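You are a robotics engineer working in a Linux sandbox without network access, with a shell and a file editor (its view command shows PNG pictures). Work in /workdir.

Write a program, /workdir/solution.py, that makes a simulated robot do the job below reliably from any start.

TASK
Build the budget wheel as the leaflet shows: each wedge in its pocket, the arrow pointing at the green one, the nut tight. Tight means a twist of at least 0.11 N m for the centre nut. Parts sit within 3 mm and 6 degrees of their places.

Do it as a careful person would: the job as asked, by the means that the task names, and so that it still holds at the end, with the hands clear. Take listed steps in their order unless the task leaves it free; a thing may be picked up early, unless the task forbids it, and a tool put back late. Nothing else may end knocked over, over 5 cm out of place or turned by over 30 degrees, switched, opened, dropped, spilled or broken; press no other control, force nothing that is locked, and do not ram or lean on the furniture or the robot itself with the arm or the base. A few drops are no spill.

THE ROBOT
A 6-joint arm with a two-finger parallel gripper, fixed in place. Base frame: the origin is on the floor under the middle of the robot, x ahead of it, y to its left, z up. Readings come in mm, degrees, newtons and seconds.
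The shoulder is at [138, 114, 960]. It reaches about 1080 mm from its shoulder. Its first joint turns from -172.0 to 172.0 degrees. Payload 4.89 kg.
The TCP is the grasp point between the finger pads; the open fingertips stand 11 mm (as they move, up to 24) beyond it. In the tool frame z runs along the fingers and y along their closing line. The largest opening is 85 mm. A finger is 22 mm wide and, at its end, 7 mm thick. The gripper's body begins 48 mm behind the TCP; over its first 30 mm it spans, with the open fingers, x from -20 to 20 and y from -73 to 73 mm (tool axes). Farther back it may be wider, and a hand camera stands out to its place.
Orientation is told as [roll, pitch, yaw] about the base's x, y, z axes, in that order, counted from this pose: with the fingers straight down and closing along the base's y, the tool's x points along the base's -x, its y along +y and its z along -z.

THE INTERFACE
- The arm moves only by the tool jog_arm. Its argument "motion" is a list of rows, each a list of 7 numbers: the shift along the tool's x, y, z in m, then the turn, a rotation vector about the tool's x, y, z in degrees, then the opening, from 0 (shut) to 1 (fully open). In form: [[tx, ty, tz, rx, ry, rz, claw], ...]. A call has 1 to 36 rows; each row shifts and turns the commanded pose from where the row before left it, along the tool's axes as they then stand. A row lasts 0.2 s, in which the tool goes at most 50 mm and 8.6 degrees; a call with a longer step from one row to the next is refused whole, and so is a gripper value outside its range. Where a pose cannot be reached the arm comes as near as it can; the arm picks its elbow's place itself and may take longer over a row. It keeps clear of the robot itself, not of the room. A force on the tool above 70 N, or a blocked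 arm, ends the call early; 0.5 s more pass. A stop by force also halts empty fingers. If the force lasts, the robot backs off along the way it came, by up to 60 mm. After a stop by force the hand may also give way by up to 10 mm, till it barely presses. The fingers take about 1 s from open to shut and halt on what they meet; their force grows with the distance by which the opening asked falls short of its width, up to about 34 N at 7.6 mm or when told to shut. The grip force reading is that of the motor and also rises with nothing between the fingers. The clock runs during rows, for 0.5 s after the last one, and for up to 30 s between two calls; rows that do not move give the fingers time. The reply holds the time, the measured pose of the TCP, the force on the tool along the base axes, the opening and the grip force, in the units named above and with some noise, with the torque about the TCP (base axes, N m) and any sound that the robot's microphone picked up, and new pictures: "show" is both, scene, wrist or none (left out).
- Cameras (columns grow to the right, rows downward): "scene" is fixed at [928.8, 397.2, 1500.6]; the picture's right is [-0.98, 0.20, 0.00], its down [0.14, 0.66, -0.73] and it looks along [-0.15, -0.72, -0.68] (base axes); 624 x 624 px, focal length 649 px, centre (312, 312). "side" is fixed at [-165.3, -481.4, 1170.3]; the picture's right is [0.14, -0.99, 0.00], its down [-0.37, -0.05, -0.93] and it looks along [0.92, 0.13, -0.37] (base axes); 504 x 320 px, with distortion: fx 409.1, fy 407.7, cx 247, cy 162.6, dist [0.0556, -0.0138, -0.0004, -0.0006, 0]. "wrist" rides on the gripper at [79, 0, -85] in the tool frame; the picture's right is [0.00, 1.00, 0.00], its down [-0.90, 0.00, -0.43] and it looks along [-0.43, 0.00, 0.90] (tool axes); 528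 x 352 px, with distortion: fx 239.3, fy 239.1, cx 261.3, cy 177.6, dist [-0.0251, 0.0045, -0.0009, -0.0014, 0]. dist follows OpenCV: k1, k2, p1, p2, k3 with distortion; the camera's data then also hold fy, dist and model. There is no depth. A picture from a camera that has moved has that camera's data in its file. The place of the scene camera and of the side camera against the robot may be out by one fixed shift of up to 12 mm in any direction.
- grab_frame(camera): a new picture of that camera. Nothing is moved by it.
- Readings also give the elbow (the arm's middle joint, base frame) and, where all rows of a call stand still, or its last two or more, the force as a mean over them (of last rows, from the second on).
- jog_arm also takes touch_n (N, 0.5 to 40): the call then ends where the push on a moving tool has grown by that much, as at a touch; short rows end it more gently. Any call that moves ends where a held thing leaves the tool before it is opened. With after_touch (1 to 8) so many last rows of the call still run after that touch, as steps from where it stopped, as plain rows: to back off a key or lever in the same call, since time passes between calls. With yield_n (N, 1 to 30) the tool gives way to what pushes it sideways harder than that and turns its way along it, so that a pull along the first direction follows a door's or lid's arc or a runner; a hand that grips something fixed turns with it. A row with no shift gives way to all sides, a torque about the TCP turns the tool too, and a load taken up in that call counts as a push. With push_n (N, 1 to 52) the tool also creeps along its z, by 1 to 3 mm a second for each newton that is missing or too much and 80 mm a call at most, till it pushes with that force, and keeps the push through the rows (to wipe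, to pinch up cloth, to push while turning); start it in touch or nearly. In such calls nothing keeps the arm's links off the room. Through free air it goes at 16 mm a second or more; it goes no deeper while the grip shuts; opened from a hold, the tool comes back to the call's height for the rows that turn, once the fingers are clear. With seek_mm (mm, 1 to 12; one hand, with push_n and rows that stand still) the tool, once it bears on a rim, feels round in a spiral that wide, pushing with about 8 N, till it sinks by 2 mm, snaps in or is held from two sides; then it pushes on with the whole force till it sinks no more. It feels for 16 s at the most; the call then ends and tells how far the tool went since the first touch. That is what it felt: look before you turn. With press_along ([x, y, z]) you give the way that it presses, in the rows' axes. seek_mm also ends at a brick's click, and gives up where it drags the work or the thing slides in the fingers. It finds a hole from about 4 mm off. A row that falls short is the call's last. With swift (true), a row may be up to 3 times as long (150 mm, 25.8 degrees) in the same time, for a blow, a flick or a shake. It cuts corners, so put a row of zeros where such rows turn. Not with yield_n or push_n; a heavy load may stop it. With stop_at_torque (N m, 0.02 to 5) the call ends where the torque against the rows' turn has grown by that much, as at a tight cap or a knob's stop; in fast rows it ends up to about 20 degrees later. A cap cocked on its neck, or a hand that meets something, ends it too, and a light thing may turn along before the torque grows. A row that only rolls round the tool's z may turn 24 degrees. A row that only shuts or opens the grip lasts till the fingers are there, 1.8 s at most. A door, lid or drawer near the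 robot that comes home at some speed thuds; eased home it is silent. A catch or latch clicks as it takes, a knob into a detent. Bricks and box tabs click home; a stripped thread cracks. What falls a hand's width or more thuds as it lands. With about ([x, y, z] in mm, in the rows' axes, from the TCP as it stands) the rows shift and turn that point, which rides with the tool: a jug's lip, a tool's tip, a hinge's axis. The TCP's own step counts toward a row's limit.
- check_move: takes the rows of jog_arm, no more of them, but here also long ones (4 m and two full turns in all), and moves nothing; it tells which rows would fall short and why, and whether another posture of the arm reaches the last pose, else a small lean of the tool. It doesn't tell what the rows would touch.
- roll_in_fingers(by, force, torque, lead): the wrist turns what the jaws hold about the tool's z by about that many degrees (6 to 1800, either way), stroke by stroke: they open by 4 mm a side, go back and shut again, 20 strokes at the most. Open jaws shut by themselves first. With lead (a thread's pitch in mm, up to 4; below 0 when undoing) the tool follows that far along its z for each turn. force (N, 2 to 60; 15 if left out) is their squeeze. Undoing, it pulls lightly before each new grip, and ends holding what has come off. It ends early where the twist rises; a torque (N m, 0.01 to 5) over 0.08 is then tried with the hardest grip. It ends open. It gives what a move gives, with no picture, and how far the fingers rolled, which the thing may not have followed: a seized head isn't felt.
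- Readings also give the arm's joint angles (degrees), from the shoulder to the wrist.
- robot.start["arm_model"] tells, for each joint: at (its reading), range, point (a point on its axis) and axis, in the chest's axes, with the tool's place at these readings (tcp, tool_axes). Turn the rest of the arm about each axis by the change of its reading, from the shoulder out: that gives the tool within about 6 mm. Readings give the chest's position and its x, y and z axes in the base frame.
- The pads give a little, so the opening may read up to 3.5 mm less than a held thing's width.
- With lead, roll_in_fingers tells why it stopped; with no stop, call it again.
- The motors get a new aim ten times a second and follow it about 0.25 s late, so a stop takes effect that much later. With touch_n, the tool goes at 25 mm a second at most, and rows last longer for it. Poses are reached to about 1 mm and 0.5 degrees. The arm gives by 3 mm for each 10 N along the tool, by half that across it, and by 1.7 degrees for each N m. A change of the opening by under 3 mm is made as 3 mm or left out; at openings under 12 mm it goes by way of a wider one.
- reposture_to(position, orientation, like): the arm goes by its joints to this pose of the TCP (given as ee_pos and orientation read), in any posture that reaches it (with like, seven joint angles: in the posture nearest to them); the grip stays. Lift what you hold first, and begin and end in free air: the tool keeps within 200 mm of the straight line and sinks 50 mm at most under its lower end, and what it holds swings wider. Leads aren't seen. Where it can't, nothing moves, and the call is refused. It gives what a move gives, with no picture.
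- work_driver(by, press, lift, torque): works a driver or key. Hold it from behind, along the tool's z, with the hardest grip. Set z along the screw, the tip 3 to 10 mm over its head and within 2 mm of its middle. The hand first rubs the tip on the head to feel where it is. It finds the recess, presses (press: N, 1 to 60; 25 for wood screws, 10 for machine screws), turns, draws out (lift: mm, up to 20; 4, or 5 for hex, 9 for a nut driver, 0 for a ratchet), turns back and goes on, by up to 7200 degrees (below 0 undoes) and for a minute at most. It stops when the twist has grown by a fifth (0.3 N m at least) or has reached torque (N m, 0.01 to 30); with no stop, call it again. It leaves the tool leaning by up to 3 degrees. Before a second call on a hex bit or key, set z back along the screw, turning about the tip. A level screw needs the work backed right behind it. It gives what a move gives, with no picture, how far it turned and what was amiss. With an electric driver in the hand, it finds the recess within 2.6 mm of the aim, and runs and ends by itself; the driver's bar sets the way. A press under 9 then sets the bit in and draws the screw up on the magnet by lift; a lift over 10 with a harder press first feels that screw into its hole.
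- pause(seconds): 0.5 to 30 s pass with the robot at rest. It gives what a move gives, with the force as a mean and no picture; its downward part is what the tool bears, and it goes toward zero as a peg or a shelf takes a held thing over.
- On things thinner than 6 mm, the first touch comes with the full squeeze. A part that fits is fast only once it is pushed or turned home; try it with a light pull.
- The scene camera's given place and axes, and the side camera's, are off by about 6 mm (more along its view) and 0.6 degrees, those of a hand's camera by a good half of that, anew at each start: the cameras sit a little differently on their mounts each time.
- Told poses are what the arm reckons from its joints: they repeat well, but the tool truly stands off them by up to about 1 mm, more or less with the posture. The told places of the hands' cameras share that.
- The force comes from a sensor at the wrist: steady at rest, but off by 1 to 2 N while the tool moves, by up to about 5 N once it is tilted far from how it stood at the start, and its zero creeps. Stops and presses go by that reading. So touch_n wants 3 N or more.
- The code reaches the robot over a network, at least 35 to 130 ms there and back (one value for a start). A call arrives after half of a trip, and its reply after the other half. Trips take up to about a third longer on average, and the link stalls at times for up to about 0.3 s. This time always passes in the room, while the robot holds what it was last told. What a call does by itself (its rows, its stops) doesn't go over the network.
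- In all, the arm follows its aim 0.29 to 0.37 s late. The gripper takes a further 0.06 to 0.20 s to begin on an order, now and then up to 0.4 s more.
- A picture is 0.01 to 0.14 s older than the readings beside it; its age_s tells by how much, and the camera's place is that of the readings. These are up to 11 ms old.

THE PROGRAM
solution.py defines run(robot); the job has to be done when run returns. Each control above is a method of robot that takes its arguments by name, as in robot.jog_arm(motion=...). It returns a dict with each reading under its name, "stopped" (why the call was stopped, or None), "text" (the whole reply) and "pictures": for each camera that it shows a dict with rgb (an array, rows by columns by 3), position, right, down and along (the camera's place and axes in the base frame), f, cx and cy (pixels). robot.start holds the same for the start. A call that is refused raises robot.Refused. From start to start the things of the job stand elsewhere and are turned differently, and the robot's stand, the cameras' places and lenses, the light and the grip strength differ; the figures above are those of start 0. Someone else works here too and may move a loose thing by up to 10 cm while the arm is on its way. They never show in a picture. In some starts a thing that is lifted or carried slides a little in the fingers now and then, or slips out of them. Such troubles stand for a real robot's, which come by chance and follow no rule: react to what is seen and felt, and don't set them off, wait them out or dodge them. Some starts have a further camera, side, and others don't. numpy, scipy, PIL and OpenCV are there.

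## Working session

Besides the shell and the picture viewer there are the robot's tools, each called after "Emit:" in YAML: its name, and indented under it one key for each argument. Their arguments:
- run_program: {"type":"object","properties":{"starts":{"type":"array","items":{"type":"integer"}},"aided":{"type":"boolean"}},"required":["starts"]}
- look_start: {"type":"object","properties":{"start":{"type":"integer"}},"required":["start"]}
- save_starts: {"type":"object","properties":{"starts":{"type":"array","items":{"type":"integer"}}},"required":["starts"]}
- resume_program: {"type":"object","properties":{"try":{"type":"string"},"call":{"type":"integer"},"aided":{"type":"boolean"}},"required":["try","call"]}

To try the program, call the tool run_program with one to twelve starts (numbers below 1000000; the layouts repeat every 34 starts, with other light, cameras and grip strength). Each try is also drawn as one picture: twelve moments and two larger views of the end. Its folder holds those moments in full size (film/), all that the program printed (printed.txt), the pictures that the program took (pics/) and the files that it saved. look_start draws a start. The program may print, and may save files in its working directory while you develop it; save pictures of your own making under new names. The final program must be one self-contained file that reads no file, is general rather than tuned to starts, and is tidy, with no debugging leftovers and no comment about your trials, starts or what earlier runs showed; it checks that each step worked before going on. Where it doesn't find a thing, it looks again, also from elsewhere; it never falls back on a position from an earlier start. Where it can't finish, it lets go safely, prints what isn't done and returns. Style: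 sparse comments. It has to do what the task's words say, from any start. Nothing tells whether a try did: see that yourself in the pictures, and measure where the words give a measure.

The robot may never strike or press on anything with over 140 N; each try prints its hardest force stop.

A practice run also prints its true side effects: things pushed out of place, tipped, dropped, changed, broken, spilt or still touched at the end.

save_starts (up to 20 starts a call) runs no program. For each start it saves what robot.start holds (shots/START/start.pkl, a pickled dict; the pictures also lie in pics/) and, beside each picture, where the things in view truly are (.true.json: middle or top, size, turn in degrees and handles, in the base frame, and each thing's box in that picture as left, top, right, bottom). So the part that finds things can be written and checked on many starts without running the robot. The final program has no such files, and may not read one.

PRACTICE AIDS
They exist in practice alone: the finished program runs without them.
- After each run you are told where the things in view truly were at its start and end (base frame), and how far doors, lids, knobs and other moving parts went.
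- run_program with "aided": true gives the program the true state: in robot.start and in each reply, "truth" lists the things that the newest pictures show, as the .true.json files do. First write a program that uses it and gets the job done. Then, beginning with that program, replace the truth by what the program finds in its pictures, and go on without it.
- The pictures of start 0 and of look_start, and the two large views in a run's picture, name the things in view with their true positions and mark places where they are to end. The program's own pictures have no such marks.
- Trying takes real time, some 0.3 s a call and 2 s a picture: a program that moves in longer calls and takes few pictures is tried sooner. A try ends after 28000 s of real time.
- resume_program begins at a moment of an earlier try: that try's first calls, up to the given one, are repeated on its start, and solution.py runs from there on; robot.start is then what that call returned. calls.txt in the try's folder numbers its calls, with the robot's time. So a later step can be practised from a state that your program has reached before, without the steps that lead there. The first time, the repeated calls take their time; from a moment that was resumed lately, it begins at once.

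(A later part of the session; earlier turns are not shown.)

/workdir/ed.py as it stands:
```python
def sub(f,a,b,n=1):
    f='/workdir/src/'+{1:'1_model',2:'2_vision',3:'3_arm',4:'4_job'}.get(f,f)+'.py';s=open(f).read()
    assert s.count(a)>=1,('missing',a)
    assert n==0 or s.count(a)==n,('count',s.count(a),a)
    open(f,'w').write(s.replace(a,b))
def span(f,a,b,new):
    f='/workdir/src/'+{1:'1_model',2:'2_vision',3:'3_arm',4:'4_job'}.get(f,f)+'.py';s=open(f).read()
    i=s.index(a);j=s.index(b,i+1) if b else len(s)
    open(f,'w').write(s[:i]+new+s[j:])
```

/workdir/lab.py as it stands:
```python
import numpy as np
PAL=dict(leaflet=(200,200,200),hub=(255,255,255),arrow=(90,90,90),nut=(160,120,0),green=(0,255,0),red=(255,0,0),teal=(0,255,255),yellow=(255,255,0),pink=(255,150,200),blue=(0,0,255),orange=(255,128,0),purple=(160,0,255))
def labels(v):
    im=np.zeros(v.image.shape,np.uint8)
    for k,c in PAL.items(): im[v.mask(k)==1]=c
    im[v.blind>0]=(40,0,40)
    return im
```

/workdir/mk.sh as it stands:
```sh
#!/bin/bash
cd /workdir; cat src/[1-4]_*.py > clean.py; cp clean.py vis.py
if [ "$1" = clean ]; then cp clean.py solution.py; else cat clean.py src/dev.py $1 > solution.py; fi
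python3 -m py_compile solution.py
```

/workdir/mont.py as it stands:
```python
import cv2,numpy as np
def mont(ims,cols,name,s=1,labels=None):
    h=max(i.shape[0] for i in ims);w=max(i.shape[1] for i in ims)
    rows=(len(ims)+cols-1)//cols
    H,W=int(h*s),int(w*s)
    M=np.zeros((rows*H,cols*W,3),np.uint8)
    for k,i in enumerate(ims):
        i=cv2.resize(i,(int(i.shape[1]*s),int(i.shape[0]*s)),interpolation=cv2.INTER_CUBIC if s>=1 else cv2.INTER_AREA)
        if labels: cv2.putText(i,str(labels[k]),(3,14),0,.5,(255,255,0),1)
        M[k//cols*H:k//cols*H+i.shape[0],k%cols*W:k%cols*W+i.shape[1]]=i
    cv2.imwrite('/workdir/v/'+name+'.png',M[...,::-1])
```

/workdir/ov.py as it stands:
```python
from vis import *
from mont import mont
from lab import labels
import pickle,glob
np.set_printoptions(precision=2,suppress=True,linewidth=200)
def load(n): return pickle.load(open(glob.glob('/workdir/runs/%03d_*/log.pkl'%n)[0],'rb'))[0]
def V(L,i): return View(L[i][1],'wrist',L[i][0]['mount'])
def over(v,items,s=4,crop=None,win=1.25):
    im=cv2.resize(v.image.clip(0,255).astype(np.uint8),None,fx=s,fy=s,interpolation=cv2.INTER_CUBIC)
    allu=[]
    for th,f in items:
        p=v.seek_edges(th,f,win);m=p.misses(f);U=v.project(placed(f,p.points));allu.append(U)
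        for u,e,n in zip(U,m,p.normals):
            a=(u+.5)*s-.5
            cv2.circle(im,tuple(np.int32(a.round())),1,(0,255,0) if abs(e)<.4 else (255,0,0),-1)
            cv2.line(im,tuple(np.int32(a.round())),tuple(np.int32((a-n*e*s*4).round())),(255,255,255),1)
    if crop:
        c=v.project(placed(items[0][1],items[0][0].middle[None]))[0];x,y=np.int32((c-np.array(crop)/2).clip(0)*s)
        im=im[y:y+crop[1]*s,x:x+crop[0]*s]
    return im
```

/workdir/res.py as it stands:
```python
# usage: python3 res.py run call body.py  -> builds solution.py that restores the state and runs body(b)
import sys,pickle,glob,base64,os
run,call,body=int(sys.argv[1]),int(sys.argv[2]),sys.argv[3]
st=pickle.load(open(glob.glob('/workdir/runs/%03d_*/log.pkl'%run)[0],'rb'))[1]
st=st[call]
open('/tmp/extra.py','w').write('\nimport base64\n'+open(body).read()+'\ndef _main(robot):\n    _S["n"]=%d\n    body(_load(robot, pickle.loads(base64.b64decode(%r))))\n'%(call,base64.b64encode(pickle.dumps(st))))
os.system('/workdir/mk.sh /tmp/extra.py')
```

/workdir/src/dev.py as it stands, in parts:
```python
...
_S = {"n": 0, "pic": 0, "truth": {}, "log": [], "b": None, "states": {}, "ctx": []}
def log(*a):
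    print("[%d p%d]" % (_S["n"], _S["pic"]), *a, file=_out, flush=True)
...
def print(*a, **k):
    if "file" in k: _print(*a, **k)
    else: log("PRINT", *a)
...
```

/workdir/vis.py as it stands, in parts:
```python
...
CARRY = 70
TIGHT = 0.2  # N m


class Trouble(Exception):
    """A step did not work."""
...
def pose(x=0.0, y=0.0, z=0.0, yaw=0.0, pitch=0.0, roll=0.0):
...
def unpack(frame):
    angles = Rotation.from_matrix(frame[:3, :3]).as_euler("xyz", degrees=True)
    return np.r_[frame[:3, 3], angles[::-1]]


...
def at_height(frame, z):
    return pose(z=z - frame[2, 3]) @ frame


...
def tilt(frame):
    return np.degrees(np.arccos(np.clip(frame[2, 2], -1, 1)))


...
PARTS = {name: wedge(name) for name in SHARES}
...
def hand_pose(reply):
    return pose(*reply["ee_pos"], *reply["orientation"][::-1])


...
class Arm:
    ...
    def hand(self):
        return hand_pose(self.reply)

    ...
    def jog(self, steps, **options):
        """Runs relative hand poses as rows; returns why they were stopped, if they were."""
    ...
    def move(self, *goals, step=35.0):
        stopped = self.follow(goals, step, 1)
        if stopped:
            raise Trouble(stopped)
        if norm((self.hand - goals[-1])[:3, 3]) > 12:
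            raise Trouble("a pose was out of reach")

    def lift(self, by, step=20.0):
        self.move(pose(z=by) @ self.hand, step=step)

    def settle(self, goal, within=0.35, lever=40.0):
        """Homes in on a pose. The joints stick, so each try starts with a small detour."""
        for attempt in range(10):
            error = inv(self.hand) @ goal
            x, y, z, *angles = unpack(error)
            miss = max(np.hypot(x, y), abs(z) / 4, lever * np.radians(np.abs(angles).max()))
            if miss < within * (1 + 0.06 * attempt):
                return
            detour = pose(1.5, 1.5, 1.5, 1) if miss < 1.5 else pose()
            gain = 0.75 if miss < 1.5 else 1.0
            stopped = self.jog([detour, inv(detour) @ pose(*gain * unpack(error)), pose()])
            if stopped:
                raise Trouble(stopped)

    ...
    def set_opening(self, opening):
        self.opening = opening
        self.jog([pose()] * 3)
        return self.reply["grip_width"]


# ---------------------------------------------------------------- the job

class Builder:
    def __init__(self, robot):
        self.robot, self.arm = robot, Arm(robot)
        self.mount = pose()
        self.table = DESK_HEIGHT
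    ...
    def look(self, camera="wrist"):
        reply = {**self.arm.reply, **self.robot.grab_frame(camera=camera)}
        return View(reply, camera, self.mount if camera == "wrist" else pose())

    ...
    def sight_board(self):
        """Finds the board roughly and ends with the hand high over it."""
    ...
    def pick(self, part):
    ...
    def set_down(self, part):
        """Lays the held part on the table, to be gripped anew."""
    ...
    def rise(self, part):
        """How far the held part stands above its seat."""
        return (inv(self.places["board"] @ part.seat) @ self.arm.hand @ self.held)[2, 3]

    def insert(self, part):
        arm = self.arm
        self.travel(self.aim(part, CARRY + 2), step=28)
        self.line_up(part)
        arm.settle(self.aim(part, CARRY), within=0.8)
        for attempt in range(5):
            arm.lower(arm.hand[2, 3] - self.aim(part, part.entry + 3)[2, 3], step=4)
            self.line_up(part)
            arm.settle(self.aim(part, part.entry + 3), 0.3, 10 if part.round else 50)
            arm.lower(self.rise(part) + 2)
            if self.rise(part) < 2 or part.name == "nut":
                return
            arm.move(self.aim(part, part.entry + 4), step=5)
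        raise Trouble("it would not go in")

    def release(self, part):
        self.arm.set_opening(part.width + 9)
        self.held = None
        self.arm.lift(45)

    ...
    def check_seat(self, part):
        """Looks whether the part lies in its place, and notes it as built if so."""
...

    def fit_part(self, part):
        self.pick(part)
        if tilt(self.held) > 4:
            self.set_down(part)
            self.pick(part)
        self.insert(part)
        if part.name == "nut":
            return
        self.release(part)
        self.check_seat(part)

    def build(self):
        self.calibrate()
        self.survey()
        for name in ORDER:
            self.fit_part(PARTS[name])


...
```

```bash
cd /workdir && cat runs/011*/out.txt
```

```text
[269 p0] start [653.7, -284.7, 827.8] [0.0, -0.2, -37.2] [0.4, 1.0, 0.8] [-0.13, 0.04, 0.01] 29.0 stopped in row 8: the force on the tool changed by as much as was asked; the commanded pose now lies on the row's line, as far along as the tool got [654.0, -284.0, 808.0] -24.0 0 board [654.0, -284.0, 772.0] -123.0
[269 p0] {'name': 'centre nut', 'centre': [654.0, -284.0, 808.0], 'size': [30.0, 30.0, 16.0], 'yaw': -24.0, 'tilt': 0, 'foot_top_z': [800.0, 816.0]}
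[270 p0] time: 476.2 | ee_pos: [653.9, -285.1, 827.0] | orientation: [0.3, 0.1, -127.2] | ft_force: [0.8, 0.7, 0.6] | mean force: [0.74, 0.78, 0.28] | torque: [-0.1, 0.11, 0.0] | grip_width: 44.4 | grip_force: 0.1 | joint angles: [-37.4, 33.9, 0.0, 94.7, 128.9, 89.9, 89.8] | elbow: [252.2, -137.9, 1313.1] | chest position: [0.0, -0.0, 960.0] | chest axes: [[1.0, 0.0, 0.0], [0.0, 1.0, 0.0], [0.0, 0.0, 1.0]] | fingers rolled: 270.0 | strokes: 3
[270 p0] ['stopped', 'text', 'time', 'ee_pos', 'orientation', 'ft_force', 'mean force', 'torque', 'grip_width', 'grip_force', 'joint angles', 'elbow', 'chest position', 'chest axes', 'fingers rolled', 'strokes', 'truth', 'pictures']
[271 p1] roll [653.9, -285.1, 827.0] [0.3, 0.1, -127.2] [0.8, 0.7, 0.6] [-0.1, 0.11, 0.0] 44.4 None [654.0, -284.0, 807.0] 67.0 0 board [654.0, -284.0, 772.0] -123.0
[272 p1] ['fingers rolled: 270.0']
[273 p2] roll [653.8, -284.9, 826.5] [0.5, -0.9, -37.1] [0.5, 1.2, 0.6] [-0.18, 0.06, 0.0] 44.4 None [654.0, -284.0, 806.0] 158.0 0 board [654.0, -284.0, 772.0] -123.0
[274 p2] ['fingers rolled: 270.0']
[275 p3] roll [653.8, -284.8, 825.6] [1.1, 0.6, -127.0] [0.2, 1.1, 0.1] [-0.17, 0.04, -0.01] 44.4 None [654.0, -284.0, 805.0] -112.0 0 board [654.0, -284.0, 772.0] -123.0
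[276 p3] ['fingers rolled: 270.0']
[277 p4] roll [653.3, -284.7, 825.2] [1.3, -1.0, -36.8] [0.2, 0.3, 0.7] [-0.05, 0.01, 0.0] 44.4 None [654.0, -284.0, 804.0] -22.0 0 board [654.0, -284.0, 772.0] -123.0
[278 p4] ['fingers rolled: 270.0']
[279 p5] roll [653.2, -285.0, 824.4] [1.5, 1.4, -126.9] [0.4, 0.7, 0.5] [-0.1, 0.04, -0.01] 44.4 None [654.0, -284.0, 803.0] 68.0 0 board [654.0, -284.0, 772.0] -123.0
[280 p5] ['fingers rolled: 270.0']
[281 p6] roll [652.9, -284.7, 823.9] [2.0, -1.4, -37.2] [0.0, 0.9, 0.1] [-0.15, 0.0, -0.02] 44.4 None [654.0, -284.0, 802.0] 158.0 0 board [654.0, -284.0, 772.0] -123.0
[282 p6] ['fingers rolled: 270.0']
[283 p7] roll [653.0, -284.9, 823.1] [1.9, 1.9, -126.8] [0.5, 1.0, 0.9] [-0.16, 0.07, 0.0] 44.4 None [654.0, -284.0, 801.0] -112.0 0 board [654.0, -284.0, 772.0] -123.0
[284 p7] ['fingers rolled: 270.0']
[285 p8] roll [653.0, -285.1, 822.1] [2.7, -1.6, -36.7] [1.4, 0.6, 0.7] [-0.08, 0.2, -0.01] 44.4 None [654.0, -284.0, 800.0] -22.0 0 board [654.0, -284.0, 772.0] -123.0
[286 p8]   !! ['stopped: the twist at the wrist rose to the torque asked for']
[286 p8] ['fingers rolled: 0.0', 'stopped: the twist at the wrist rose to the torque asked for']
[287 p9] roll [653.0, -284.9, 822.3] [2.3, -1.1, -44.5] [0.9, 1.0, 0.7] [-0.14, 0.12, -0.01] 44.4 the twist at the wrist rose to the torque asked for [654.0, -284.0, 800.0] -30.0 0 board [654.0, -284.0, 772.0] -123.0
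[287 p9] END 661.1
```

```bash
cd /workdir && cat > /tmp/b.py <<'EOF'
def show(b,tag):
    r=b.arm.reply; v=b.look()
    T=_S["truth"]
    log(tag, r["ee_pos"], r["orientation"], r["ft_force"], r["torque"], r["grip_width"], r["stopped"], T["centre nut"]["centre"], T["centre nut"]["yaw"], T["centre nut"]["tilt"], "board", T["round budget board"]["centre"], T["round budget board"]["yaw"], "arrow", T["pointer arrow"]["yaw"])
def body(b):
    arm=b.arm
    grip=arm.hand
    for k in range(12):
        arm.reply=b.robot.roll_in_fingers(by=360, force=15, torque=0.2, lead=1.25)
        show(b,"roll %s"%arm.reply["fingers rolled"])
        st=arm.reply["stopped"]
        grip=pose(z=-1.25*arm.reply["fingers rolled"]/360)@grip
        arm.opening=44
        arm.move(grip); arm.settle(grip,0.5)
        if st: break
    arm.set_opening(0)
    show(b,"shut")
    for k in range(16):
        arm.jog([pose(yaw=-0.5)]*3+[pose()]*2)
        show(b,"turn")
    arm.set_opening(44)
    show(b,"open")
    arm.lift(45)
    b.check_seat(PARTS["nut"])
EOF
python3 res.py 10 268 /tmp/b.py
```

```text
(no output)
```

Emit:
resume_program:
  try: "010_start0"
  call: 268
  aided: true

```text
start 0: the program ran to its end; ended at 701 s after 64 calls; force stops 0; side effects: none; picture: runs/012_start0/film.png
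truly, at the start (base frame, mm): round budget board middle [654.0, -285.0, 772.0], turned -123.0 degrees; blue wedge middle [575.0, -704.0, 757.0], turned -137.0 degrees; orange wedge middle [882.0, -187.0, 757.0], turned 40.0 degrees; purple wedge middle [496.0, -392.0, 757.0], turned 25.0 degrees; green wedge middle [457.0, -582.0, 757.0], turned -23.0 degrees; red wedge middle [878.0, -21.0, 757.0], turned 160.0 degrees; teal wedge middle [602.0, -570.0, 757.0], turned 54.0 degrees; yellow wedge middle [796.0, -100.0, 757.0], turned -37.0 degrees; pink wedge middle [377.0, -480.0, 757.0], turned 167.0 degrees; hub disc middle [988.0, -58.0, 745.0], turned 53.0 degrees; pointer arrow middle [597.0, -477.0, 745.0], turned -138.0 degrees; centre nut middle [678.0, -599.0, 748.0], turned -38.0 degrees
truly, at the end (base frame, mm): round budget board middle [654.0, -284.0, 772.0], turned -124.0 degrees; blue wedge middle [677.0, -233.0, 775.0], turned 67.0 degrees; orange wedge middle [607.0, -253.0, 775.0], turned 146.0 degrees; purple wedge middle [599.0, -297.0, 775.0], turned -167.0 degrees; green wedge middle [623.0, -331.0, 775.0], turned -124.0 degrees; red wedge middle [667.0, -339.0, 775.0], turned -77.0 degrees; teal wedge middle [696.0, -321.0, 775.0], turned -41.0 degrees; yellow wedge middle [708.0, -298.0, 775.0], turned -14.0 degrees; pink wedge middle [710.0, -277.0, 775.0], turned 8.0 degrees; hub disc middle [655.0, -285.0, 777.0], turned 35.0 degrees; pointer arrow middle [646.0, -295.0, 787.0], turned -124.0 degrees; centre nut middle [654.0, -284.0, 800.0], turned -40.0 degrees; wheel leaflet middle [1070.0, -243.0, 873.0], turned -135.0 degrees
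```

```bash
cd /workdir && cat runs/012*/out.txt | sed 's/\.0\b//g'
```

```text
[270 p0] roll 360 [653.3, -284.5, 827.1] [0.4, -0.8, -37.1] [0.5, 1.1, 0.1] [-0.15, 0.06, 0] 44.4 None [654, -284, 806] -23 0 board [654, -284, 772] -123 arrow -123
[274 p1] roll 360 [653.6, -284.8, 825.2] [0.4, 0, -37.3] [0.8, 0.8, 0.8] [-0.11, 0.1, -0.01] 44.4 None [654, -284, 805] -23 0 board [654, -284, 772] -123 arrow -123
[277 p2] roll 360 [654.2, -284.7, 823.8] [-0.5, -0.1, -37.5] [0.4, 0.8, 0.3] [-0.11, 0.04, 0.01] 44.4 None [654, -284, 804] -23 0 board [654, -284, 772] -123 arrow -123
[280 p3] roll 360 [653.9, -284.6, 822.6] [-0.7, -0.5, -37.3] [0.3, 0.7, 0.5] [-0.11, 0.04, 0] 44.4 None [654, -284, 803] -23 0 board [654, -284, 772] -123 arrow -123
[283 p4] roll 360 [654.1, -285.1, 821.4] [0.5, -0.1, -36.8] [0.1, 0.6, 0.2] [-0.1, 0.01, -0.01] 44.4 None [654, -284, 801] -22 0 board [654, -284, 772] -123 arrow -123
[287 p5] roll 360 [654.5, -284.9, 820.4] [-0.7, -0.3, -36.8] [0.4, 0.7, 0.7] [-0.11, 0.05, 0] 44.4 None [654, -284, 800] -22 0 board [654, -284, 772] -123 arrow -123
[289 p5]   !! ['stopped: the twist at the wrist rose to the torque asked for']
[290 p6] roll 0 [653.6, -284.6, 820.5] [-0.1, -0.1, -45.6] [0.3, 0.6, 0.2] [-0.09, 0.02, -0.01] 44.4 the twist at the wrist rose to the torque asked for [654, -284, 800] -31 0 board [654, -284, 772] -123 arrow -123
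[293 p7] shut [653.5, -284.6, 820.5] [-0.1, -0.1, -37.2] [0.8, 0.6, 0.2] [-0.06, 0.03, 0.04] 29.7 None [654, -284, 800] -31 0 board [654, -284, 772] -123 arrow -123
[295 p8] turn [653.5, -284.6, 820.5] [0, 0, -38.4] [0.3, -0.1, 0.3] [0.08, 0, 0.08] 29.7 None [654, -284, 800] -31 0 board [654, -284, 772] -123 arrow -123
[297 p9] turn [653.4, -284.6, 820.5] [0, 0, -40.1] [-0.1, 0.2, 0.9] [0.04, -0.03, 0.04] 29.7 None [654, -284, 800] -31 0 board [654, -284, 772] -123 arrow -123
[299 p10] turn [653.4, -284.6, 820.5] [0, 0, -41.6] [0.7, 1.2, 0.3] [-0.05, -0.01, 0.01] 29.7 None [654, -284, 800] -31 0 board [654, -284, 772] -123 arrow -123
[301 p11] turn [653.4, -284.5, 820.5] [0.1, 0, -43.2] [0.6, 0.6, -0.2] [0.08, -0.03, -0.04] 29 None [654, -284, 800] -31 0 board [654, -284, 772] -123 arrow -123
[303 p12] turn [653.4, -284.5, 820.4] [0.1, 0, -44.4] [1, 1.2, -0.1] [-0.16, 0.1, 0.14] 29 None [654, -284, 800] -31 0 board [654, -284, 772] -123 arrow -123
[305 p13] turn [653.4, -284.5, 820.4] [0.1, 0, -45.7] [0.8, 0.7, -0.1] [-0.27, 0.26, 0.14] 28.7 None [654, -284, 800] -31 0 board [654, -284, 772] -123 arrow -123
[307 p14] turn [653.4, -284.5, 820.4] [0.1, 0, -47.1] [0.2, 1.1, 0.4] [-0.02, -0.06, 0.16] 28.7 None [654, -284, 800] -32 0 board [654, -284, 772] -123 arrow -123
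[309 p15] turn [653.4, -284.4, 820.4] [0.1, 0, -48.6] [0.5, 1.1, 0.2] [-0.03, -0.11, 0.16] 29 None [654, -284, 800] -33 0 board [654, -284, 772] -123 arrow -123
[311 p16] turn [653.4, -284.4, 820.4] [0.1, 0, -50] [1.2, 0.5, 0.5] [-0.24, 0.07, 0.29] 29 None [654, -284, 800] -34 0 board [654, -284, 772] -123 arrow -123
[313 p17] turn [653.4, -284.4, 820.4] [0.1, 0, -51.5] [0.4, 1, 0.7] [-0.17, -0.01, 0.28] 29 None [654, -284, 800] -35 0 board [654, -284, 772] -123 arrow -123
[315 p18] turn [653.4, -284.3, 820.4] [0.1, 0, -52.9] [-0.4, 1.1, 1.2] [-0.12, -0.03, 0.31] 29 None [654, -284, 800] -36 0 board [654, -284, 772] -123 arrow -123
[317 p19] turn [653.4, -284.3, 820.4] [0.1, 0, -54.4] [0.4, 1.2, 0.7] [-0.15, 0.14, 0.32] 29 None [654, -284, 800] -37 0 board [654, -284, 772] -123 arrow -123
[319 p20] turn [653.4, -284.3, 820.3] [0.1, -0.1, -56] [0, 1.2, 0.5] [-0.14, -0.06, 0.31] 29 None [654, -284, 800] -38 0 board [654, -284, 772] -123 arrow -123
[321 p21] turn [653.3, -284.3, 820.4] [0.1, 0, -57.5] [0.2, 0.9, 0.8] [-0.21, 0.26, 0.32] 29 None [654, -284, 800] -39 0 board [654, -284, 772] -123 arrow -123
[323 p22] turn [653.6, -284.4, 820.4] [0, 0, -58.9] [0, 0.4, 1.2] [-0.08, 0.11, 0.33] 29.7 None [654, -284, 800] -40 0 board [654, -284, 772] -124 arrow -124
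[325 p23] turn [653.5, -284.3, 820.4] [0, 0, -60.5] [-0.4, 1, 0.7] [-0.11, -0.09, 0.3] 29.7 None [654, -284, 800] -40 0 board [654, -284, 772] -124 arrow -124
[327 p24] open [653.5, -284.8, 820.5] [0, 0, -61.1] [0.5, 1, 0.4] [-0.14, 0.07, -0.02] 44.4 None [654, -284, 800] -40 0 board [654, -284, 772] -124 arrow -124
[332 p26] measure_board True 0.88 [ 654.08 -284.93  741.   -123.8 ]
[332 p26] PRINT nut seat [-0.17  0.07 -0.56  0.3   0.02 -0.1 ] 0.76
[332 p26] END 700.6
```

```bash
cd /workdir && cat > /tmp/e.py <<'EOF'
from ed import *
sub(1,'TIGHT = 0.2  # N m\n','THREAD = 1.25  # per turn\nTIGHT = 0.2  # N m\n')
sub(3,'''        for attempt in range(10):
            error = inv(self.hand) @ goal
''','''        if np.abs(unpack(inv(self.hand) @ goal)).max() > 4:
            self.move(goal, step=15)
        for attempt in range(10):
            error = inv(self.hand) @ goal
''')
sub(3,'''        return self.reply["grip_width"]
''','''        return self.reply["grip_width"]

    def roll(self, by):
        """Turns a nut along its thread; returns how far, and whether the twist rose."""
        self.reply = self.robot.roll_in_fingers(by=float(by), torque=TIGHT,
                                                lead=float(np.copysign(THREAD, by)))
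        self.opening = self.reply["grip_width"]
        return abs(self.reply["fingers rolled"]), bool(self.reply["stopped"])
''')
span(4,'    def fit_part(self','    def build(self','''    def screw(self, part):
        """Runs the nut down the stud and tightens it."""
        arm = self.arm
        start, rolled, stiff = arm.hand, 0, False
        while not stiff and self.rise(part) > -3:
            more, stiff = arm.roll(360)
            rolled += more
            arm.settle(pose(z=-THREAD * rolled / 360) @ start, within=0.5)
        arm.set_opening(0)
        twists = []
        while len(twists) < 20 and sum(twists[-2:]) < 2 * TIGHT:
            arm.jog([pose(yaw=-0.5)] * 3 + [pose()] * 2)
            twists.append(arm.reply["torque"][2])
        print("nut", rolled, twists)

    def recover(self, part):
        """Gets the hand empty and clear after a step that did not work."""
        arm = self.arm
        self.look()
        if self.held is not None and arm.set_opening(0) > 5:
            self.set_down(part)
        elif self.held is not None:
            self.places[part.name] = at_height(arm.hand @ self.held, self.table)
        self.held = None
        arm.lift(max(0, self.table + 130 - arm.hand[2, 3]))
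        self.look()
        self.sight_board()

    def fit_part(self, part):
        for attempt in range(3):
            try:
                self.pick(part)
                if tilt(self.held) > 4:
                    self.set_down(part)
                    continue
                self.insert(part)
                if part.name == "nut":
                    self.screw(part)
                self.release(part)
                self.check_seat(part)
                return
            except Trouble:
                self.recover(part)
        raise Trouble(part.name)

''')
sub(4,'''            if self.rise(part) < 2 or part.name == "nut":''','''            if self.rise(part) < (9.5 if part.name == "nut" else 2):''')
EOF
PYTHONPATH=/workdir python3 /tmp/e.py && ./mk.sh
cat > brief.sh <<'EOF'
#!/bin/bash
# brief.sh first last : condensed logs
for n in $(seq $1 ${2:-$1}); do d=$(ls -d /workdir/runs/$(printf %03d $n)_*); echo "== $d"; grep -E "TROUBLE|!!|False|survey|END|Not done|Error|PRINT nut [0-9]|NOTE" $d/out.txt | grep -v "rose to the torque" | tr -s ' ' | cut -c1-${W:-230}; done
EOF
chmod +x brief.sh
```

```text
(no output)
```

Emit:
run_program:
  starts: [2,4,6,8,13,21]
  aided: true

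```text
start 2: the program ran to its end; ended at 366 s after 219 calls; force stops 3, the hardest at 86 N; side effects: none; picture: runs/013_start2/film.png
truly, at the start (base frame, mm): round budget board middle [617.0, -349.0, 772.0], turned -51.0 degrees; blue wedge middle [508.0, -714.0, 757.0], turned 96.0 degrees; orange wedge middle [791.0, -202.0, 757.0], turned 49.0 degrees; purple wedge middle [390.0, -434.0, 757.0], turned 70.0 degrees; green wedge middle [417.0, -586.0, 757.0], turned 171.0 degrees; red wedge middle [750.0, -85.0, 757.0], turned 31.0 degrees; teal wedge middle [635.0, -620.0, 757.0], turned -91.0 degrees; yellow wedge middle [664.0, -143.0, 757.0], turned -67.0 degrees; pink wedge middle [302.0, -509.0, 757.0], turned -131.0 degrees; hub disc middle [950.0, -53.0, 745.0], turned -139.0 degrees; pointer arrow middle [558.0, -544.0, 745.0], turned 171.0 degrees; centre nut middle [803.0, -453.0, 748.0], turned 101.0 degrees
truly, at the end (base frame, mm): round budget board middle [670.0, -396.0, 772.0], turned -43.0 degrees; blue wedge middle [622.0, -365.0, 775.0], turned 147.0 degrees; orange wedge middle [631.0, -437.0, 775.0], turned -133.0 degrees; purple wedge middle [673.0, -452.0, 775.0], turned -86.0 degrees; green wedge middle [711.0, -435.0, 775.0], turned -43.0 degrees; red wedge middle [726.0, -392.0, 775.0], turned 3.0 degrees; teal wedge middle [635.0, -620.0, 757.0], turned -91.0 degrees; yellow wedge middle [664.0, -143.0, 757.0], turned -67.0 degrees; pink wedge middle [302.0, -509.0, 757.0], turned -131.0 degrees; hub disc middle [950.0, -53.0, 745.0], turned -139.0 degrees; pointer arrow middle [558.0, -544.0, 745.0], turned 171.0 degrees; centre nut middle [803.0, -453.0, 748.0], turned 101.0 degrees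; third window handle middle [944.0, -511.0, 1277.0], turned to 0.0 degrees (shut 0.0, open 90.0); wheel leaflet middle [1000.0, -243.0, 873.0], turned -135.0 degrees
truly, parts that move: third window handle turns from 0 (shut) to 90 (open) degrees: 0 at the start, 0 to 0 on the way, 0 at the end

start 4: the program ran to its end; ended at 756 s after 371 calls; force stops 0; side effects: none; picture: runs/013_start4/film.png
truly, at the start (base frame, mm): round budget board middle [662.0, -340.0, 772.0], turned 131.0 degrees; blue wedge middle [598.0, -664.0, 757.0], turned 133.0 degrees; orange wedge middle [853.0, -220.0, 757.0], turned 42.0 degrees; purple wedge middle [462.0, -403.0, 757.0], turned -124.0 degrees; green wedge middle [468.0, -614.0, 757.0], turned -131.0 degrees; red wedge middle [927.0, -103.0, 757.0], turned 7.0 degrees; teal wedge middle [594.0, -532.0, 757.0], turned -156.0 degrees; yellow wedge middle [740.0, -143.0, 757.0], turned 102.0 degrees; pink wedge middle [401.0, -480.0, 757.0], turned 161.0 degrees; hub disc middle [1054.0, -28.0, 745.0], turned -63.0 degrees; pointer arrow middle [514.0, -479.0, 745.0], turned -148.0 degrees; centre nut middle [711.0, -500.0, 748.0], turned 118.0 degrees
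truly, at the end (base frame, mm): round budget board middle [662.0, -340.0, 772.0], turned 131.0 degrees; blue wedge middle [707.0, -375.0, 775.0], turned -38.0 degrees; orange wedge middle [704.0, -303.0, 775.0], turned 41.0 degrees; purple wedge middle [665.0, -284.0, 775.0], turned 87.0 degrees; green wedge middle [625.0, -297.0, 775.0], turned 131.0 degrees; red wedge middle [606.0, -338.0, 775.0], turned 178.0 degrees; teal wedge middle [615.0, -371.0, 775.0], turned -146.0 degrees; yellow wedge middle [635.0, -389.0, 775.0], turned -119.0 degrees; pink wedge middle [654.0, -396.0, 775.0], turned -98.0 degrees; hub disc middle [662.0, -340.0, 777.0], turned -91.0 degrees; pointer arrow middle [653.0, -329.0, 787.0], turned 131.0 degrees; centre nut middle [662.0, -340.0, 800.0], turned 122.0 degrees; wheel leaflet middle [1062.0, -243.0, 873.0], turned -135.0 degrees
truly, parts that move: third window handle turns from 0 (shut) to 90 (open) degrees: 0 at the start, 0 to 0 on the way, 0 at the end

start 6: the program ran to its end; ended at 512 s after 303 calls; force stops 0; side effects: none; picture: runs/013_start6/film.png
truly, at the start (base frame, mm): round budget board middle [618.0, -522.0, 772.0], turned -131.0 degrees; blue wedge middle [496.0, -864.0, 757.0], turned 83.0 degrees; orange wedge middle [739.0, -370.0, 757.0], turned -119.0 degrees; purple wedge middle [362.0, -583.0, 757.0], turned -5.0 degrees; green wedge middle [393.0, -740.0, 757.0], turned -129.0 degrees; red wedge middle [879.0, -195.0, 757.0], turned 33.0 degrees; teal wedge middle [575.0, -753.0, 757.0], turned 133.0 degrees; yellow wedge middle [609.0, -299.0, 757.0], turned -109.0 degrees; pink wedge middle [293.0, -652.0, 757.0], turned -62.0 degrees; hub disc middle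 [727.0, -211.0, 745.0], turned -49.0 degrees; pointer arrow middle [475.0, -629.0, 745.0], turned 0.0 degrees; centre nut middle [671.0, -689.0, 748.0], turned -174.0 degrees
truly, at the end (base frame, mm): round budget board middle [618.0, -522.0, 772.0], turned -131.0 degrees; blue wedge middle [646.0, -473.0, 775.0], turned 60.0 degrees; orange wedge middle [575.0, -485.0, 775.0], turned 139.0 degrees; purple wedge middle [562.0, -528.0, 775.0], turned -173.0 degrees; green wedge middle [581.0, -564.0, 775.0], turned -131.0 degrees; red wedge middle [624.0, -577.0, 775.0], turned -84.0 degrees; teal wedge middle [656.0, -564.0, 775.0], turned -48.0 degrees; yellow wedge middle [671.0, -542.0, 775.0], turned -20.0 degrees; pink wedge middle [675.0, -521.0, 775.0], turned 1.0 degrees; hub disc middle [619.0, -522.0, 777.0], turned -73.0 degrees; pointer arrow middle [609.0, -532.0, 787.0], turned -131.0 degrees; centre nut middle [671.0, -689.0, 748.0], turned -174.0 degrees; third window handle middle [944.0, -652.0, 1277.0], turned to 0.0 degrees (shut 0.0, open 90.0)
truly, parts that move: third window handle turns from 0 (shut) to 90 (open) degrees: 0 at the start, 0 to 0 on the way, 0 at the end

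start 8: the program ran to its end; ended at 650 s after 386 calls; force stops 2, the hardest at 70 N; side effects: none; picture: runs/013_start8/film.png
truly, at the start (base frame, mm): round budget board middle [528.0, -403.0, 772.0], turned -143.0 degrees; blue wedge middle [464.0, -728.0, 757.0], turned 153.0 degrees; orange wedge middle [647.0, -255.0, 757.0], turned 48.0 degrees; purple wedge middle [255.0, -448.0, 757.0], turned -70.0 degrees; green wedge middle [281.0, -621.0, 757.0], turned 49.0 degrees; red wedge middle [778.0, -35.0, 757.0], turned -61.0 degrees; teal wedge middle [434.0, -581.0, 757.0], turned -111.0 degrees; yellow wedge middle [569.0, -183.0, 757.0], turned -9.0 degrees; pink wedge middle [170.0, -532.0, 757.0], turned -147.0 degrees; hub disc middle [721.0, -134.0, 745.0], turned 93.0 degrees; pointer arrow middle [344.0, -502.0, 745.0], turned 114.0 degrees; centre nut middle [698.0, -492.0, 748.0], turned 12.0 degrees
truly, at the end (base frame, mm): round budget board middle [529.0, -403.0, 772.0], turned -143.0 degrees; blue wedge middle [566.0, -361.0, 775.0], turned 48.0 degrees; orange wedge middle [495.0, -358.0, 775.0], turned 127.0 degrees; purple wedge middle [473.0, -397.0, 775.0], turned 174.0 degrees; green wedge middle [484.0, -437.0, 775.0], turned -143.0 degrees; red wedge middle [523.0, -458.0, 775.0], turned -96.0 degrees; teal wedge middle [556.0, -451.0, 775.0], turned -60.0 degrees; yellow wedge middle [576.0, -434.0, 775.0], turned -33.0 degrees; pink wedge middle [583.0, -414.0, 775.0], turned -11.0 degrees; hub disc middle [529.0, -403.0, 777.0], turned 72.0 degrees; pointer arrow middle [518.0, -411.0, 787.0], turned -143.0 degrees; centre nut middle [698.0, -492.0, 748.0], turned 12.0 degrees; third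 window handle middle [838.0, -546.0, 1277.0], turned to 0.0 degrees (shut 0.0, open 90.0)
truly, parts that move: third window handle turns from 0 (shut) to 90 (open) degrees: 0 at the start, 0 to 0 on the way, 0 at the end

start 13: the program ran to its end; ended at 746 s after 335 calls; force stops 0; side effects: none; picture: runs/013_start13/film.png
truly, at the start (base frame, mm): round budget board middle [628.0, -436.0, 772.0], turned 127.0 degrees; blue wedge middle [559.0, -827.0, 757.0], turned -138.0 degrees; orange wedge middle [826.0, -310.0, 757.0], turned 137.0 degrees; purple wedge middle [370.0, -520.0, 757.0], turned -127.0 degrees; green wedge middle [441.0, -701.0, 757.0], turned 38.0 degrees; red wedge middle [802.0, -127.0, 757.0], turned 125.0 degrees; teal wedge middle [586.0, -671.0, 757.0], turned 1.0 degrees; yellow wedge middle [708.0, -217.0, 757.0], turned -104.0 degrees; pink wedge middle [340.0, -655.0, 757.0], turned -103.0 degrees; hub disc middle [893.0, -212.0, 745.0], turned -171.0 degrees; pointer arrow middle [491.0, -598.0, 745.0], turned -134.0 degrees; centre nut middle [684.0, -741.0, 748.0], turned 173.0 degrees
truly, at the end (base frame, mm): round budget board middle [648.0, -529.0, 772.0], turned 126.0 degrees; blue wedge middle [689.0, -567.0, 775.0], turned -43.0 degrees; orange wedge middle [694.0, -496.0, 775.0], turned 36.0 degrees; purple wedge middle [655.0, -473.0, 775.0], turned 83.0 degrees; green wedge middle [615.0, -483.0, 775.0], turned 127.0 degrees; red wedge middle [592.0, -522.0, 775.0], turned 173.0 degrees; teal wedge middle [599.0, -556.0, 775.0], turned -151.0 degrees; yellow wedge middle [617.0, -576.0, 775.0], turned -124.0 degrees; pink wedge middle [636.0, -584.0, 775.0], turned -103.0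 degrees; hub disc middle [648.0, -529.0, 777.0], turned 156.0 degrees; pointer arrow middle [640.0, -517.0, 787.0], turned 127.0 degrees; centre nut middle [648.0, -529.0, 800.0], turned 163.0 degrees; wheel leaflet middle [1035.0, -349.0, 873.0], turned -135.0 degrees
truly, parts that move: third window handle turns from 0 (shut) to 90 (open) degrees: 0 at the start, 0 to 0 on the way, 0 at the end

start 21: the program ran to its end; ended at 262 s after 174 calls; force stops 0; side effects: none; picture: runs/013_start21/film.png
truly, at the start (base frame, mm): round budget board middle [718.0, -310.0, 772.0], turned -137.0 degrees; blue wedge middle [635.0, -680.0, 757.0], turned -157.0 degrees; orange wedge middle [861.0, -178.0, 757.0], turned -134.0 degrees; purple wedge middle [499.0, -338.0, 757.0], turned -13.0 degrees; green wedge middle [518.0, -565.0, 757.0], turned 95.0 degrees; red wedge middle [1007.0, 51.0, 757.0], turned 179.0 degrees; teal wedge middle [667.0, -523.0, 757.0], turned -104.0 degrees; yellow wedge middle [830.0, -48.0, 757.0], turned -12.0 degrees; pink wedge middle [415.0, -461.0, 757.0], turned -141.0 degrees; hub disc middle [931.0, -101.0, 745.0], turned 178.0 degrees; pointer arrow middle [562.0, -447.0, 745.0], turned -129.0 degrees; centre nut middle [776.0, -558.0, 748.0], turned -11.0 degrees
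truly, at the end (base frame, mm): round budget board middle [718.0, -310.0, 772.0], turned -137.0 degrees; blue wedge middle [751.0, -265.0, 775.0], turned 54.0 degrees; orange wedge middle [680.0, -270.0, 775.0], turned 133.0 degrees; purple wedge middle [662.0, -311.0, 775.0], turned -180.0 degrees; green wedge middle [518.0, -565.0, 757.0], turned 95.0 degrees; red wedge middle [1007.0, 51.0, 757.0], turned 179.0 degrees; teal wedge middle [667.0, -523.0, 757.0], turned -104.0 degrees; yellow wedge middle [830.0, -48.0, 757.0], turned -12.0 degrees; pink wedge middle [415.0, -461.0, 757.0], turned -141.0 degrees; hub disc middle [931.0, -101.0, 745.0], turned 178.0 degrees; pointer arrow middle [562.0, -447.0, 745.0], turned -129.0 degrees; centre nut middle [776.0, -558.0, 748.0], turned -11.0 degrees
truly, parts that move: third window handle turns from 0 (shut) to 90 (open) degrees: 0 at the start, 0 to 0 on the way, 0 at the end
```

```bash
cd /workdir; ./brief.sh 13 18
```

```text
== /workdir/runs/013_start13
/workdir/runs/013_start2
/workdir/runs/013_start21
/workdir/runs/013_start4
/workdir/runs/013_start6
/workdir/runs/013_start8
/workdir/runs/013_start8/out.txt:[43 p20] survey missing ['arrow']
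/workdir/runs/013_start8/out.txt:[239 p70] TROUBLE ['fit_part:pink', 'insert:pink'] it would not go in
/workdir/runs/013_start8/out.txt:[307 p91] survey missing ['arrow']
/workdir/runs/013_start8/out.txt:[318 p96] survey missing []
/workdir/runs/013_start8/out.txt:[342 p103] !! ['stopped in row 5: the force on the tool passed its limit at 70 N (the readings are from after the stop); the commanded pose is now the measured one']
/workdir/runs/013_start8/out.txt:[342 p103] TROUBLE ['fit_part:nut', 'pick:nut', 'approach:nut'] stopped in row 5: the force on the tool passed its limit at 70 N (the readings are from after the stop); the commanded pose is now th
/workdir/runs/013_start8/out.txt:[352 p108] !! ['stopped in row 32: the force on the tool passed its limit at 70 N (the readings are from after the stop); the commanded pose is now the measured one']
/workdir/runs/013_start8/out.txt:[352 p108] TROUBLE ['fit_part:nut', 'pick:nut', 'approach:nut'] stopped in row 32: the force on the tool passed its limit at 70 N (the readings are from after the stop); the commanded pose is now t
/workdir/runs/013_start8/out.txt:[361 p113] measure_part nut False 0.54 [ 697.12 -492.55 739.63 1.88 -0. 0. ] vs true [ -1. -0.4 -0.4 -10.1] tilt 0
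/workdir/runs/013_start8/out.txt:[372 p118] survey missing []
/workdir/runs/013_start8/out.txt:[376 p120] measure_part nut False 0.51 [ 696.55 -492.28 739.62 3.1 -0. -0. ] vs true [-1.5 0. -0.4 -8.9] tilt 0
/workdir/runs/013_start8/out.txt:[378 p121] measure_part nut False 0.55 [ 697.07 -492.67 739.73 0.57 -0. -0. ] vs true [ -1. -0.5 -0.3 -11.4] tilt 0
/workdir/runs/013_start8/out.txt:[379 p121] TROUBLE ['fit_part:nut', 'pick:nut', 'approach:nut', 'survey'] a pose was out of reach
/workdir/runs/013_start8/out.txt:[386 p125] TROUBLE ['fit_part:nut'] nut
/workdir/runs/013_start8/out.txt:[386 p125] PRINT Not done: nut
/workdir/runs/013_start8/out.txt:[386 p125] END 649.4
== 
== 
== 
== 
== grep: /workdir/runs/013_start13: Is a directory
grep: /workdir/runs/013_start2: Is a directory
grep: /workdir/runs/013_start21: Is a directory
grep: /workdir/runs/013_start4: Is a directory
grep: /workdir/runs/013_start6: Is a directory
ls: cannot access '/workdir/runs/014_*': No such file or directory
grep: /out.txt: No such file or directory
ls: cannot access '/workdir/runs/015_*': No such file or directory
grep: /out.txt: No such file or directory
ls: cannot access '/workdir/runs/016_*': No such file or directory
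grep: /out.txt: No such file or directory
ls: cannot access '/workdir/runs/017_*': No such file or directory
grep: /out.txt: No such file or directory
ls: cannot access '/workdir/runs/018_*': No such file or directory
grep: /out.txt: No such file or directory
```

```bash
cd /workdir && cat > brief.sh <<'EOF'
#!/bin/bash
for d in /workdir/runs/$(printf %03d $1)_start${2:-*}; do echo "== $d"; grep -E "TROUBLE|!!|False|survey|END|Not done|Error|PRINT nut [0-9]|NOTE" $d/out.txt | grep -v "rose to the torque" | grep -v "survey missing \[\]$" | sed 's/(the readings are from after.*//; s/fit_part:[a-z]*., .//' | tr -s ' ' | cut -c1-${W:-200}; done
EOF
sed -i "s|^def load(n).*|def load(n,s='*'): return pickle.load(open(glob.glob('/workdir/runs/%03d_start%s/log.pkl'%(n,s))[0],'rb'))[0]|" ov.py
for s in 2 4 6 13 21; do ./brief.sh 13 $s; done
```

```text
== /workdir/runs/013_start2
[27 p12] survey missing ['nut']
[36 p15] measure_held False 0.49 [ 2.58 -0.01 -40.39 99.9 0.39 -0.33] vs true [-0.1 -1.7 3.4 -0.1] tilt 0
[36 p15] TROUBLE ['insert:blue'] it is not where it was gripped
[68 p24] measure_held False 0.52 [ 1.19 1.74 -42.18 -99.81 -1.89 -0.19] vs true [-2.3 2.4 -3.1 -0.8] tilt 2
[68 p24] TROUBLE ['insert:blue'] it is not where it was gripped
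[192 p60] !! ['stopped in row 3: the force on the tool passed its limit at 86 N 
[192 p60] TROUBLE ['pick:teal', 'settle'] stopped in row 3: the force on the tool passed its limit at 86 N 
[202 p65] !! ['stopped in row 4: the force on the tool passed its limit at 70 N 
[202 p65] TROUBLE ['pick:teal', 'approach:teal'] stopped in row 4: the force on the tool passed its limit at 70 N 
[212 p70] !! ['stopped in row 4: the force on the tool passed its limit at 70 N 
[212 p70] TROUBLE ['pick:teal', 'approach:teal'] stopped in row 4: the force on the tool passed its limit at 70 N 
[219 p74] TROUBLE ['fit_part:teal'] teal
[219 p74] PRINT Not done: teal
[219 p74] END 365.5
== /workdir/runs/013_start4
[27 p12] survey missing ['orange']
[57 p23] survey missing ['orange', 'arrow']
[68 p28] survey missing ['orange']
[79 p33] survey missing ['arrow'] yellow vs true [-6.5 0.5 0. -0.5] tilt 0
[282 p88] survey missing ['arrow']
[297 p95] measure_part arrow False 0.57 [ 524.65 -471.11 739.65 -149.28 -0. -0. ] vs true [ 0.8 -1. -0.4 -1.3] tilt 0
[299 p96] measure_part arrow False 0.59 [ 524.44 -471.4 739.76 -148.77 -0. 0. ] vs true [ 1.1 -0.9 -0.2 -0.8] tilt 0
[365 p111] PRINT nut 2131.0 [0.15, 0.24, 0.21]
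[371 p113] END 756.3
== /workdir/runs/013_start6
[27 p12] survey missing ['arrow']
[111 p34] !! ['stopped in row 5: the held thing left the tool; the commanded pose is now the measured one']
[111 p34] TROUBLE ['pick:green'] stopped in row 5: the held thing left the tool; the commanded pose is now the measured one
[259 p79] survey missing ['arrow']
[270 p84] survey missing [] arrow vs true [-6.6 0.5 0.3 -0.8] tilt 0
[298 p91] measure_part nut False 0.52 [ 670.72 -688.5 740.33 -8.87 0. 0. ] vs true [ 0.2 -0.5 0.3 165.1] tilt 0
[299 p91] TROUBLE ['pick:nut', 'approach:nut', 'survey'] a pose was out of reach
[303 p93] TROUBLE ['fit_part:nut'] a pose was out of reach
[303 p93] PRINT Not done: a pose was out of reach
[303 p93] END 511.7
== /workdir/runs/013_start13
[329 p88] PRINT nut 2161.0 [0.1, 0.09, -0.03, -0.01, 0.13, 0.14, 0.21, 0.25]
[335 p90] END 746.0
== /workdir/runs/013_start21
[91 p32] measure_part green False 0.48 [ 519.44 -546.12 739.51 95.19 -0. -0. ] vs true [-0.3 -3.1 -0.5 0.2] tilt 0
[93 p33] measure_part green False 0.58 [ 517.24 -546.44 738.96 96.42 -0.01 -0. ] vs true [-0.4 -0.9 -1. 1.4] tilt 0
[104 p38] survey missing ['arrow']
[108 p40] measure_part green False 0.44 [ 519.47 -546.09 739.56 95.11 -0. -0. ] vs true [-0.3 -3.1 -0.4 0.1] tilt 0
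[110 p41] measure_part green False 0.59 [ 517.52 -546.2 738.85 96.09 -0.01 -0. ] vs true [-0.2 -1.2 -1.1 1.1] tilt 0
[110 p41] TROUBLE ['pick:green', 'approach:green'] it was not found
[132 p52] measure_part green False 0.41 [ 519.67 -546.11 739.57 95.23 -0. -0. ] vs true [-0.3 -3.3 -0.4 0.2] tilt 0
[136 p54] measure_part green False 0.44 [ 519.55 -545.81 739.64 94.95 0. -0. ] vs true [-0. -3.2 -0.4 -0.1] tilt 0
[140 p56] measure_part green False 0.47 [ 519.49 -545.81 739.61 95.06 0. -0. ] vs true [-0. -3.2 -0.4 0.1] tilt 0
[144 p58] measure_part green False 0.44 [ 519.51 -546. 739.37 95.05 -0. -0. ] vs true [-0.2 -3.2 -0.6 0. ] tilt 0
[144 p58] TROUBLE ['pick:green', 'approach:green'] it was not found
[155 p64] measure_part green False 0.43 [ 519.4 -546.2 739.48 95.04 -0. -0. ] vs true [-0.4 -3. -0.5 0. ] tilt 0
[159 p66] measure_part green False 0.46 [ 519.62 -545.93 739.56 95.17 -0. -0. ] vs true [-0.1 -3.3 -0.4 0.2] tilt 0
[163 p68] measure_part green False 0.44 [ 519.65 -546.07 739.58 95.11 -0. -0. ] vs true [-0.3 -3.3 -0.4 0.1] tilt 0
[167 p70] measure_part green False 0.44 [ 519.77 -546.4 739.53 95.14 -0. -0. ] vs true [-0.6 -3.4 -0.5 0.1] tilt 0
[167 p70] TROUBLE ['pick:green', 'approach:green'] it was not found
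[174 p74] TROUBLE ['fit_part:green'] green
[174 p74] PRINT Not done: green
[174 p74] END 261.6
```

View /workdir/runs/013_start2/film.png

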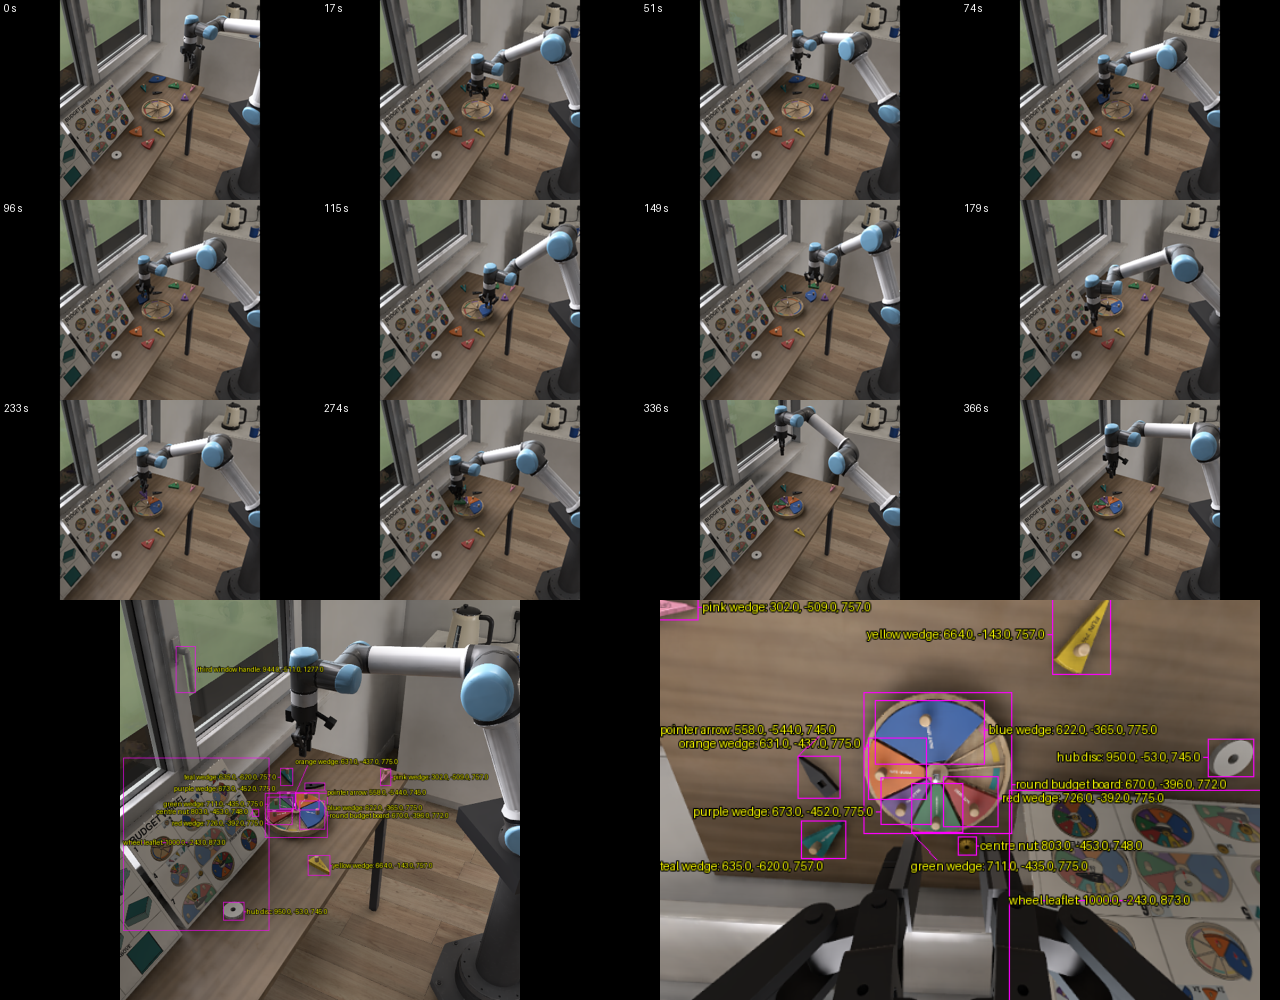

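```bash
cd /workdir && python3 -c "
from ov import *
ims=[]
for s,ids in ((2,(10,60,61)),(8,(10,103,104)),(6,(8,9,91))):
  L=load(13,s)
  for i in ids:
    st,r=L[i]; lf=L[-1][0]['places'].get('leaflet')
    print(s,i,r['ee_pos'],r['orientation'],r['ft_force'],r['torque'],'in leaflet',unpack(inv(lf)@hand_pose(r)), unpack(lf))
    ims.append(r['pictures']['wrist']['rgb'])
mont(ims,3,'a',1)
"
```

```text
2 10 [565.9, -300.8, 1059.1] [-0.4, -8.0, -43.8] [-0.8, 0.0, 0.8] [0.02, -0.09, 0.03] in leaflet [-172.25 -136.51  320.02    1.2    -8.     -0.4 ] [ 784.23 -326.07  739.08  -45.      0.      0.  ]
2 60 [632.5, -638.8, 813.2] [-2.8, -1.7, -12.1] [-11.5, 16.5, 15.0] [-1.98, -0.72, -0.68] in leaflet [ 113.84 -328.43   74.12   32.9    -1.7    -2.8 ] [ 784.23 -326.07  739.08  -45.      0.      0.  ]
2 61 [632.7, -637.1, 814.7] [-0.1, -1.7, -13.8] [-0.8, 1.5, 2.5] [-0.11, -0.03, -0.01] in leaflet [ 112.78 -327.08   75.62   31.2    -1.7    -0.1 ] [ 784.23 -326.07  739.08  -45.      0.      0.  ]
8 10 [527.8, -408.1, 929.8] [-0.2, 0.1, -53.8] [-0.2, -0.8, 0.2] [0.11, -0.01, 0.03] in leaflet [ -71.91 -138.74  190.21   -8.8     0.1    -0.2 ] [ 676.75 -360.85  739.59  -45.      0.      0.  ]
8 103 [695.3, -490.6, 837.0] [-0.4, -0.8, -1.1] [-15.8, 8.8, 1.8] [-0.38, -0.68, -0.89] in leaflet [104.87 -78.62  97.41  43.9   -0.8   -0.4 ] [ 676.75 -360.85  739.59  -45.      0.      0.  ]
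8 104 [699.9, -492.1, 828.0] [-1.9, -0.5, -3.7] [-4.7, 3.8, 0.7] [-0.18, -0.29, -0.19] in leaflet [109.18 -76.43  88.41  41.3   -0.5   -1.9 ] [ 676.75 -360.85  739.59  -45.      0.      0.  ]
6 8 [337.2, -658.7, 1060.1] [0.2, -8.2, -78.1] [0.4, 0.8, -0.4] [-0.11, 0.05, -0.02] in leaflet [-170.07 -445.09  319.8   -33.09   -8.2     0.2 ] [ 772.23 -464.34  740.3   -45.01    0.      0.  ]
6 9 [505.3, -657.8, 1059.4] [-0.5, -7.9, -65.6] [-0.2, 0.3, -0.2] [-0.06, -0.04, 0.0] in leaflet [ -51.88 -325.56  319.1   -20.59   -7.9    -0.5 ] [ 772.23 -464.34  740.3   -45.01    0.      0.  ]
6 91 [671.7, -691.5, 839.1] [0.4, -7.7, -60.4] [0.2, -0.4, -0.9] [0.03, 0.03, -0.01] in leaflet [  89.59 -231.69   98.8   -15.39   -7.7     0.4 ] [ 772.23 -464.34  740.3   -45.01    0.      0.  ]
```

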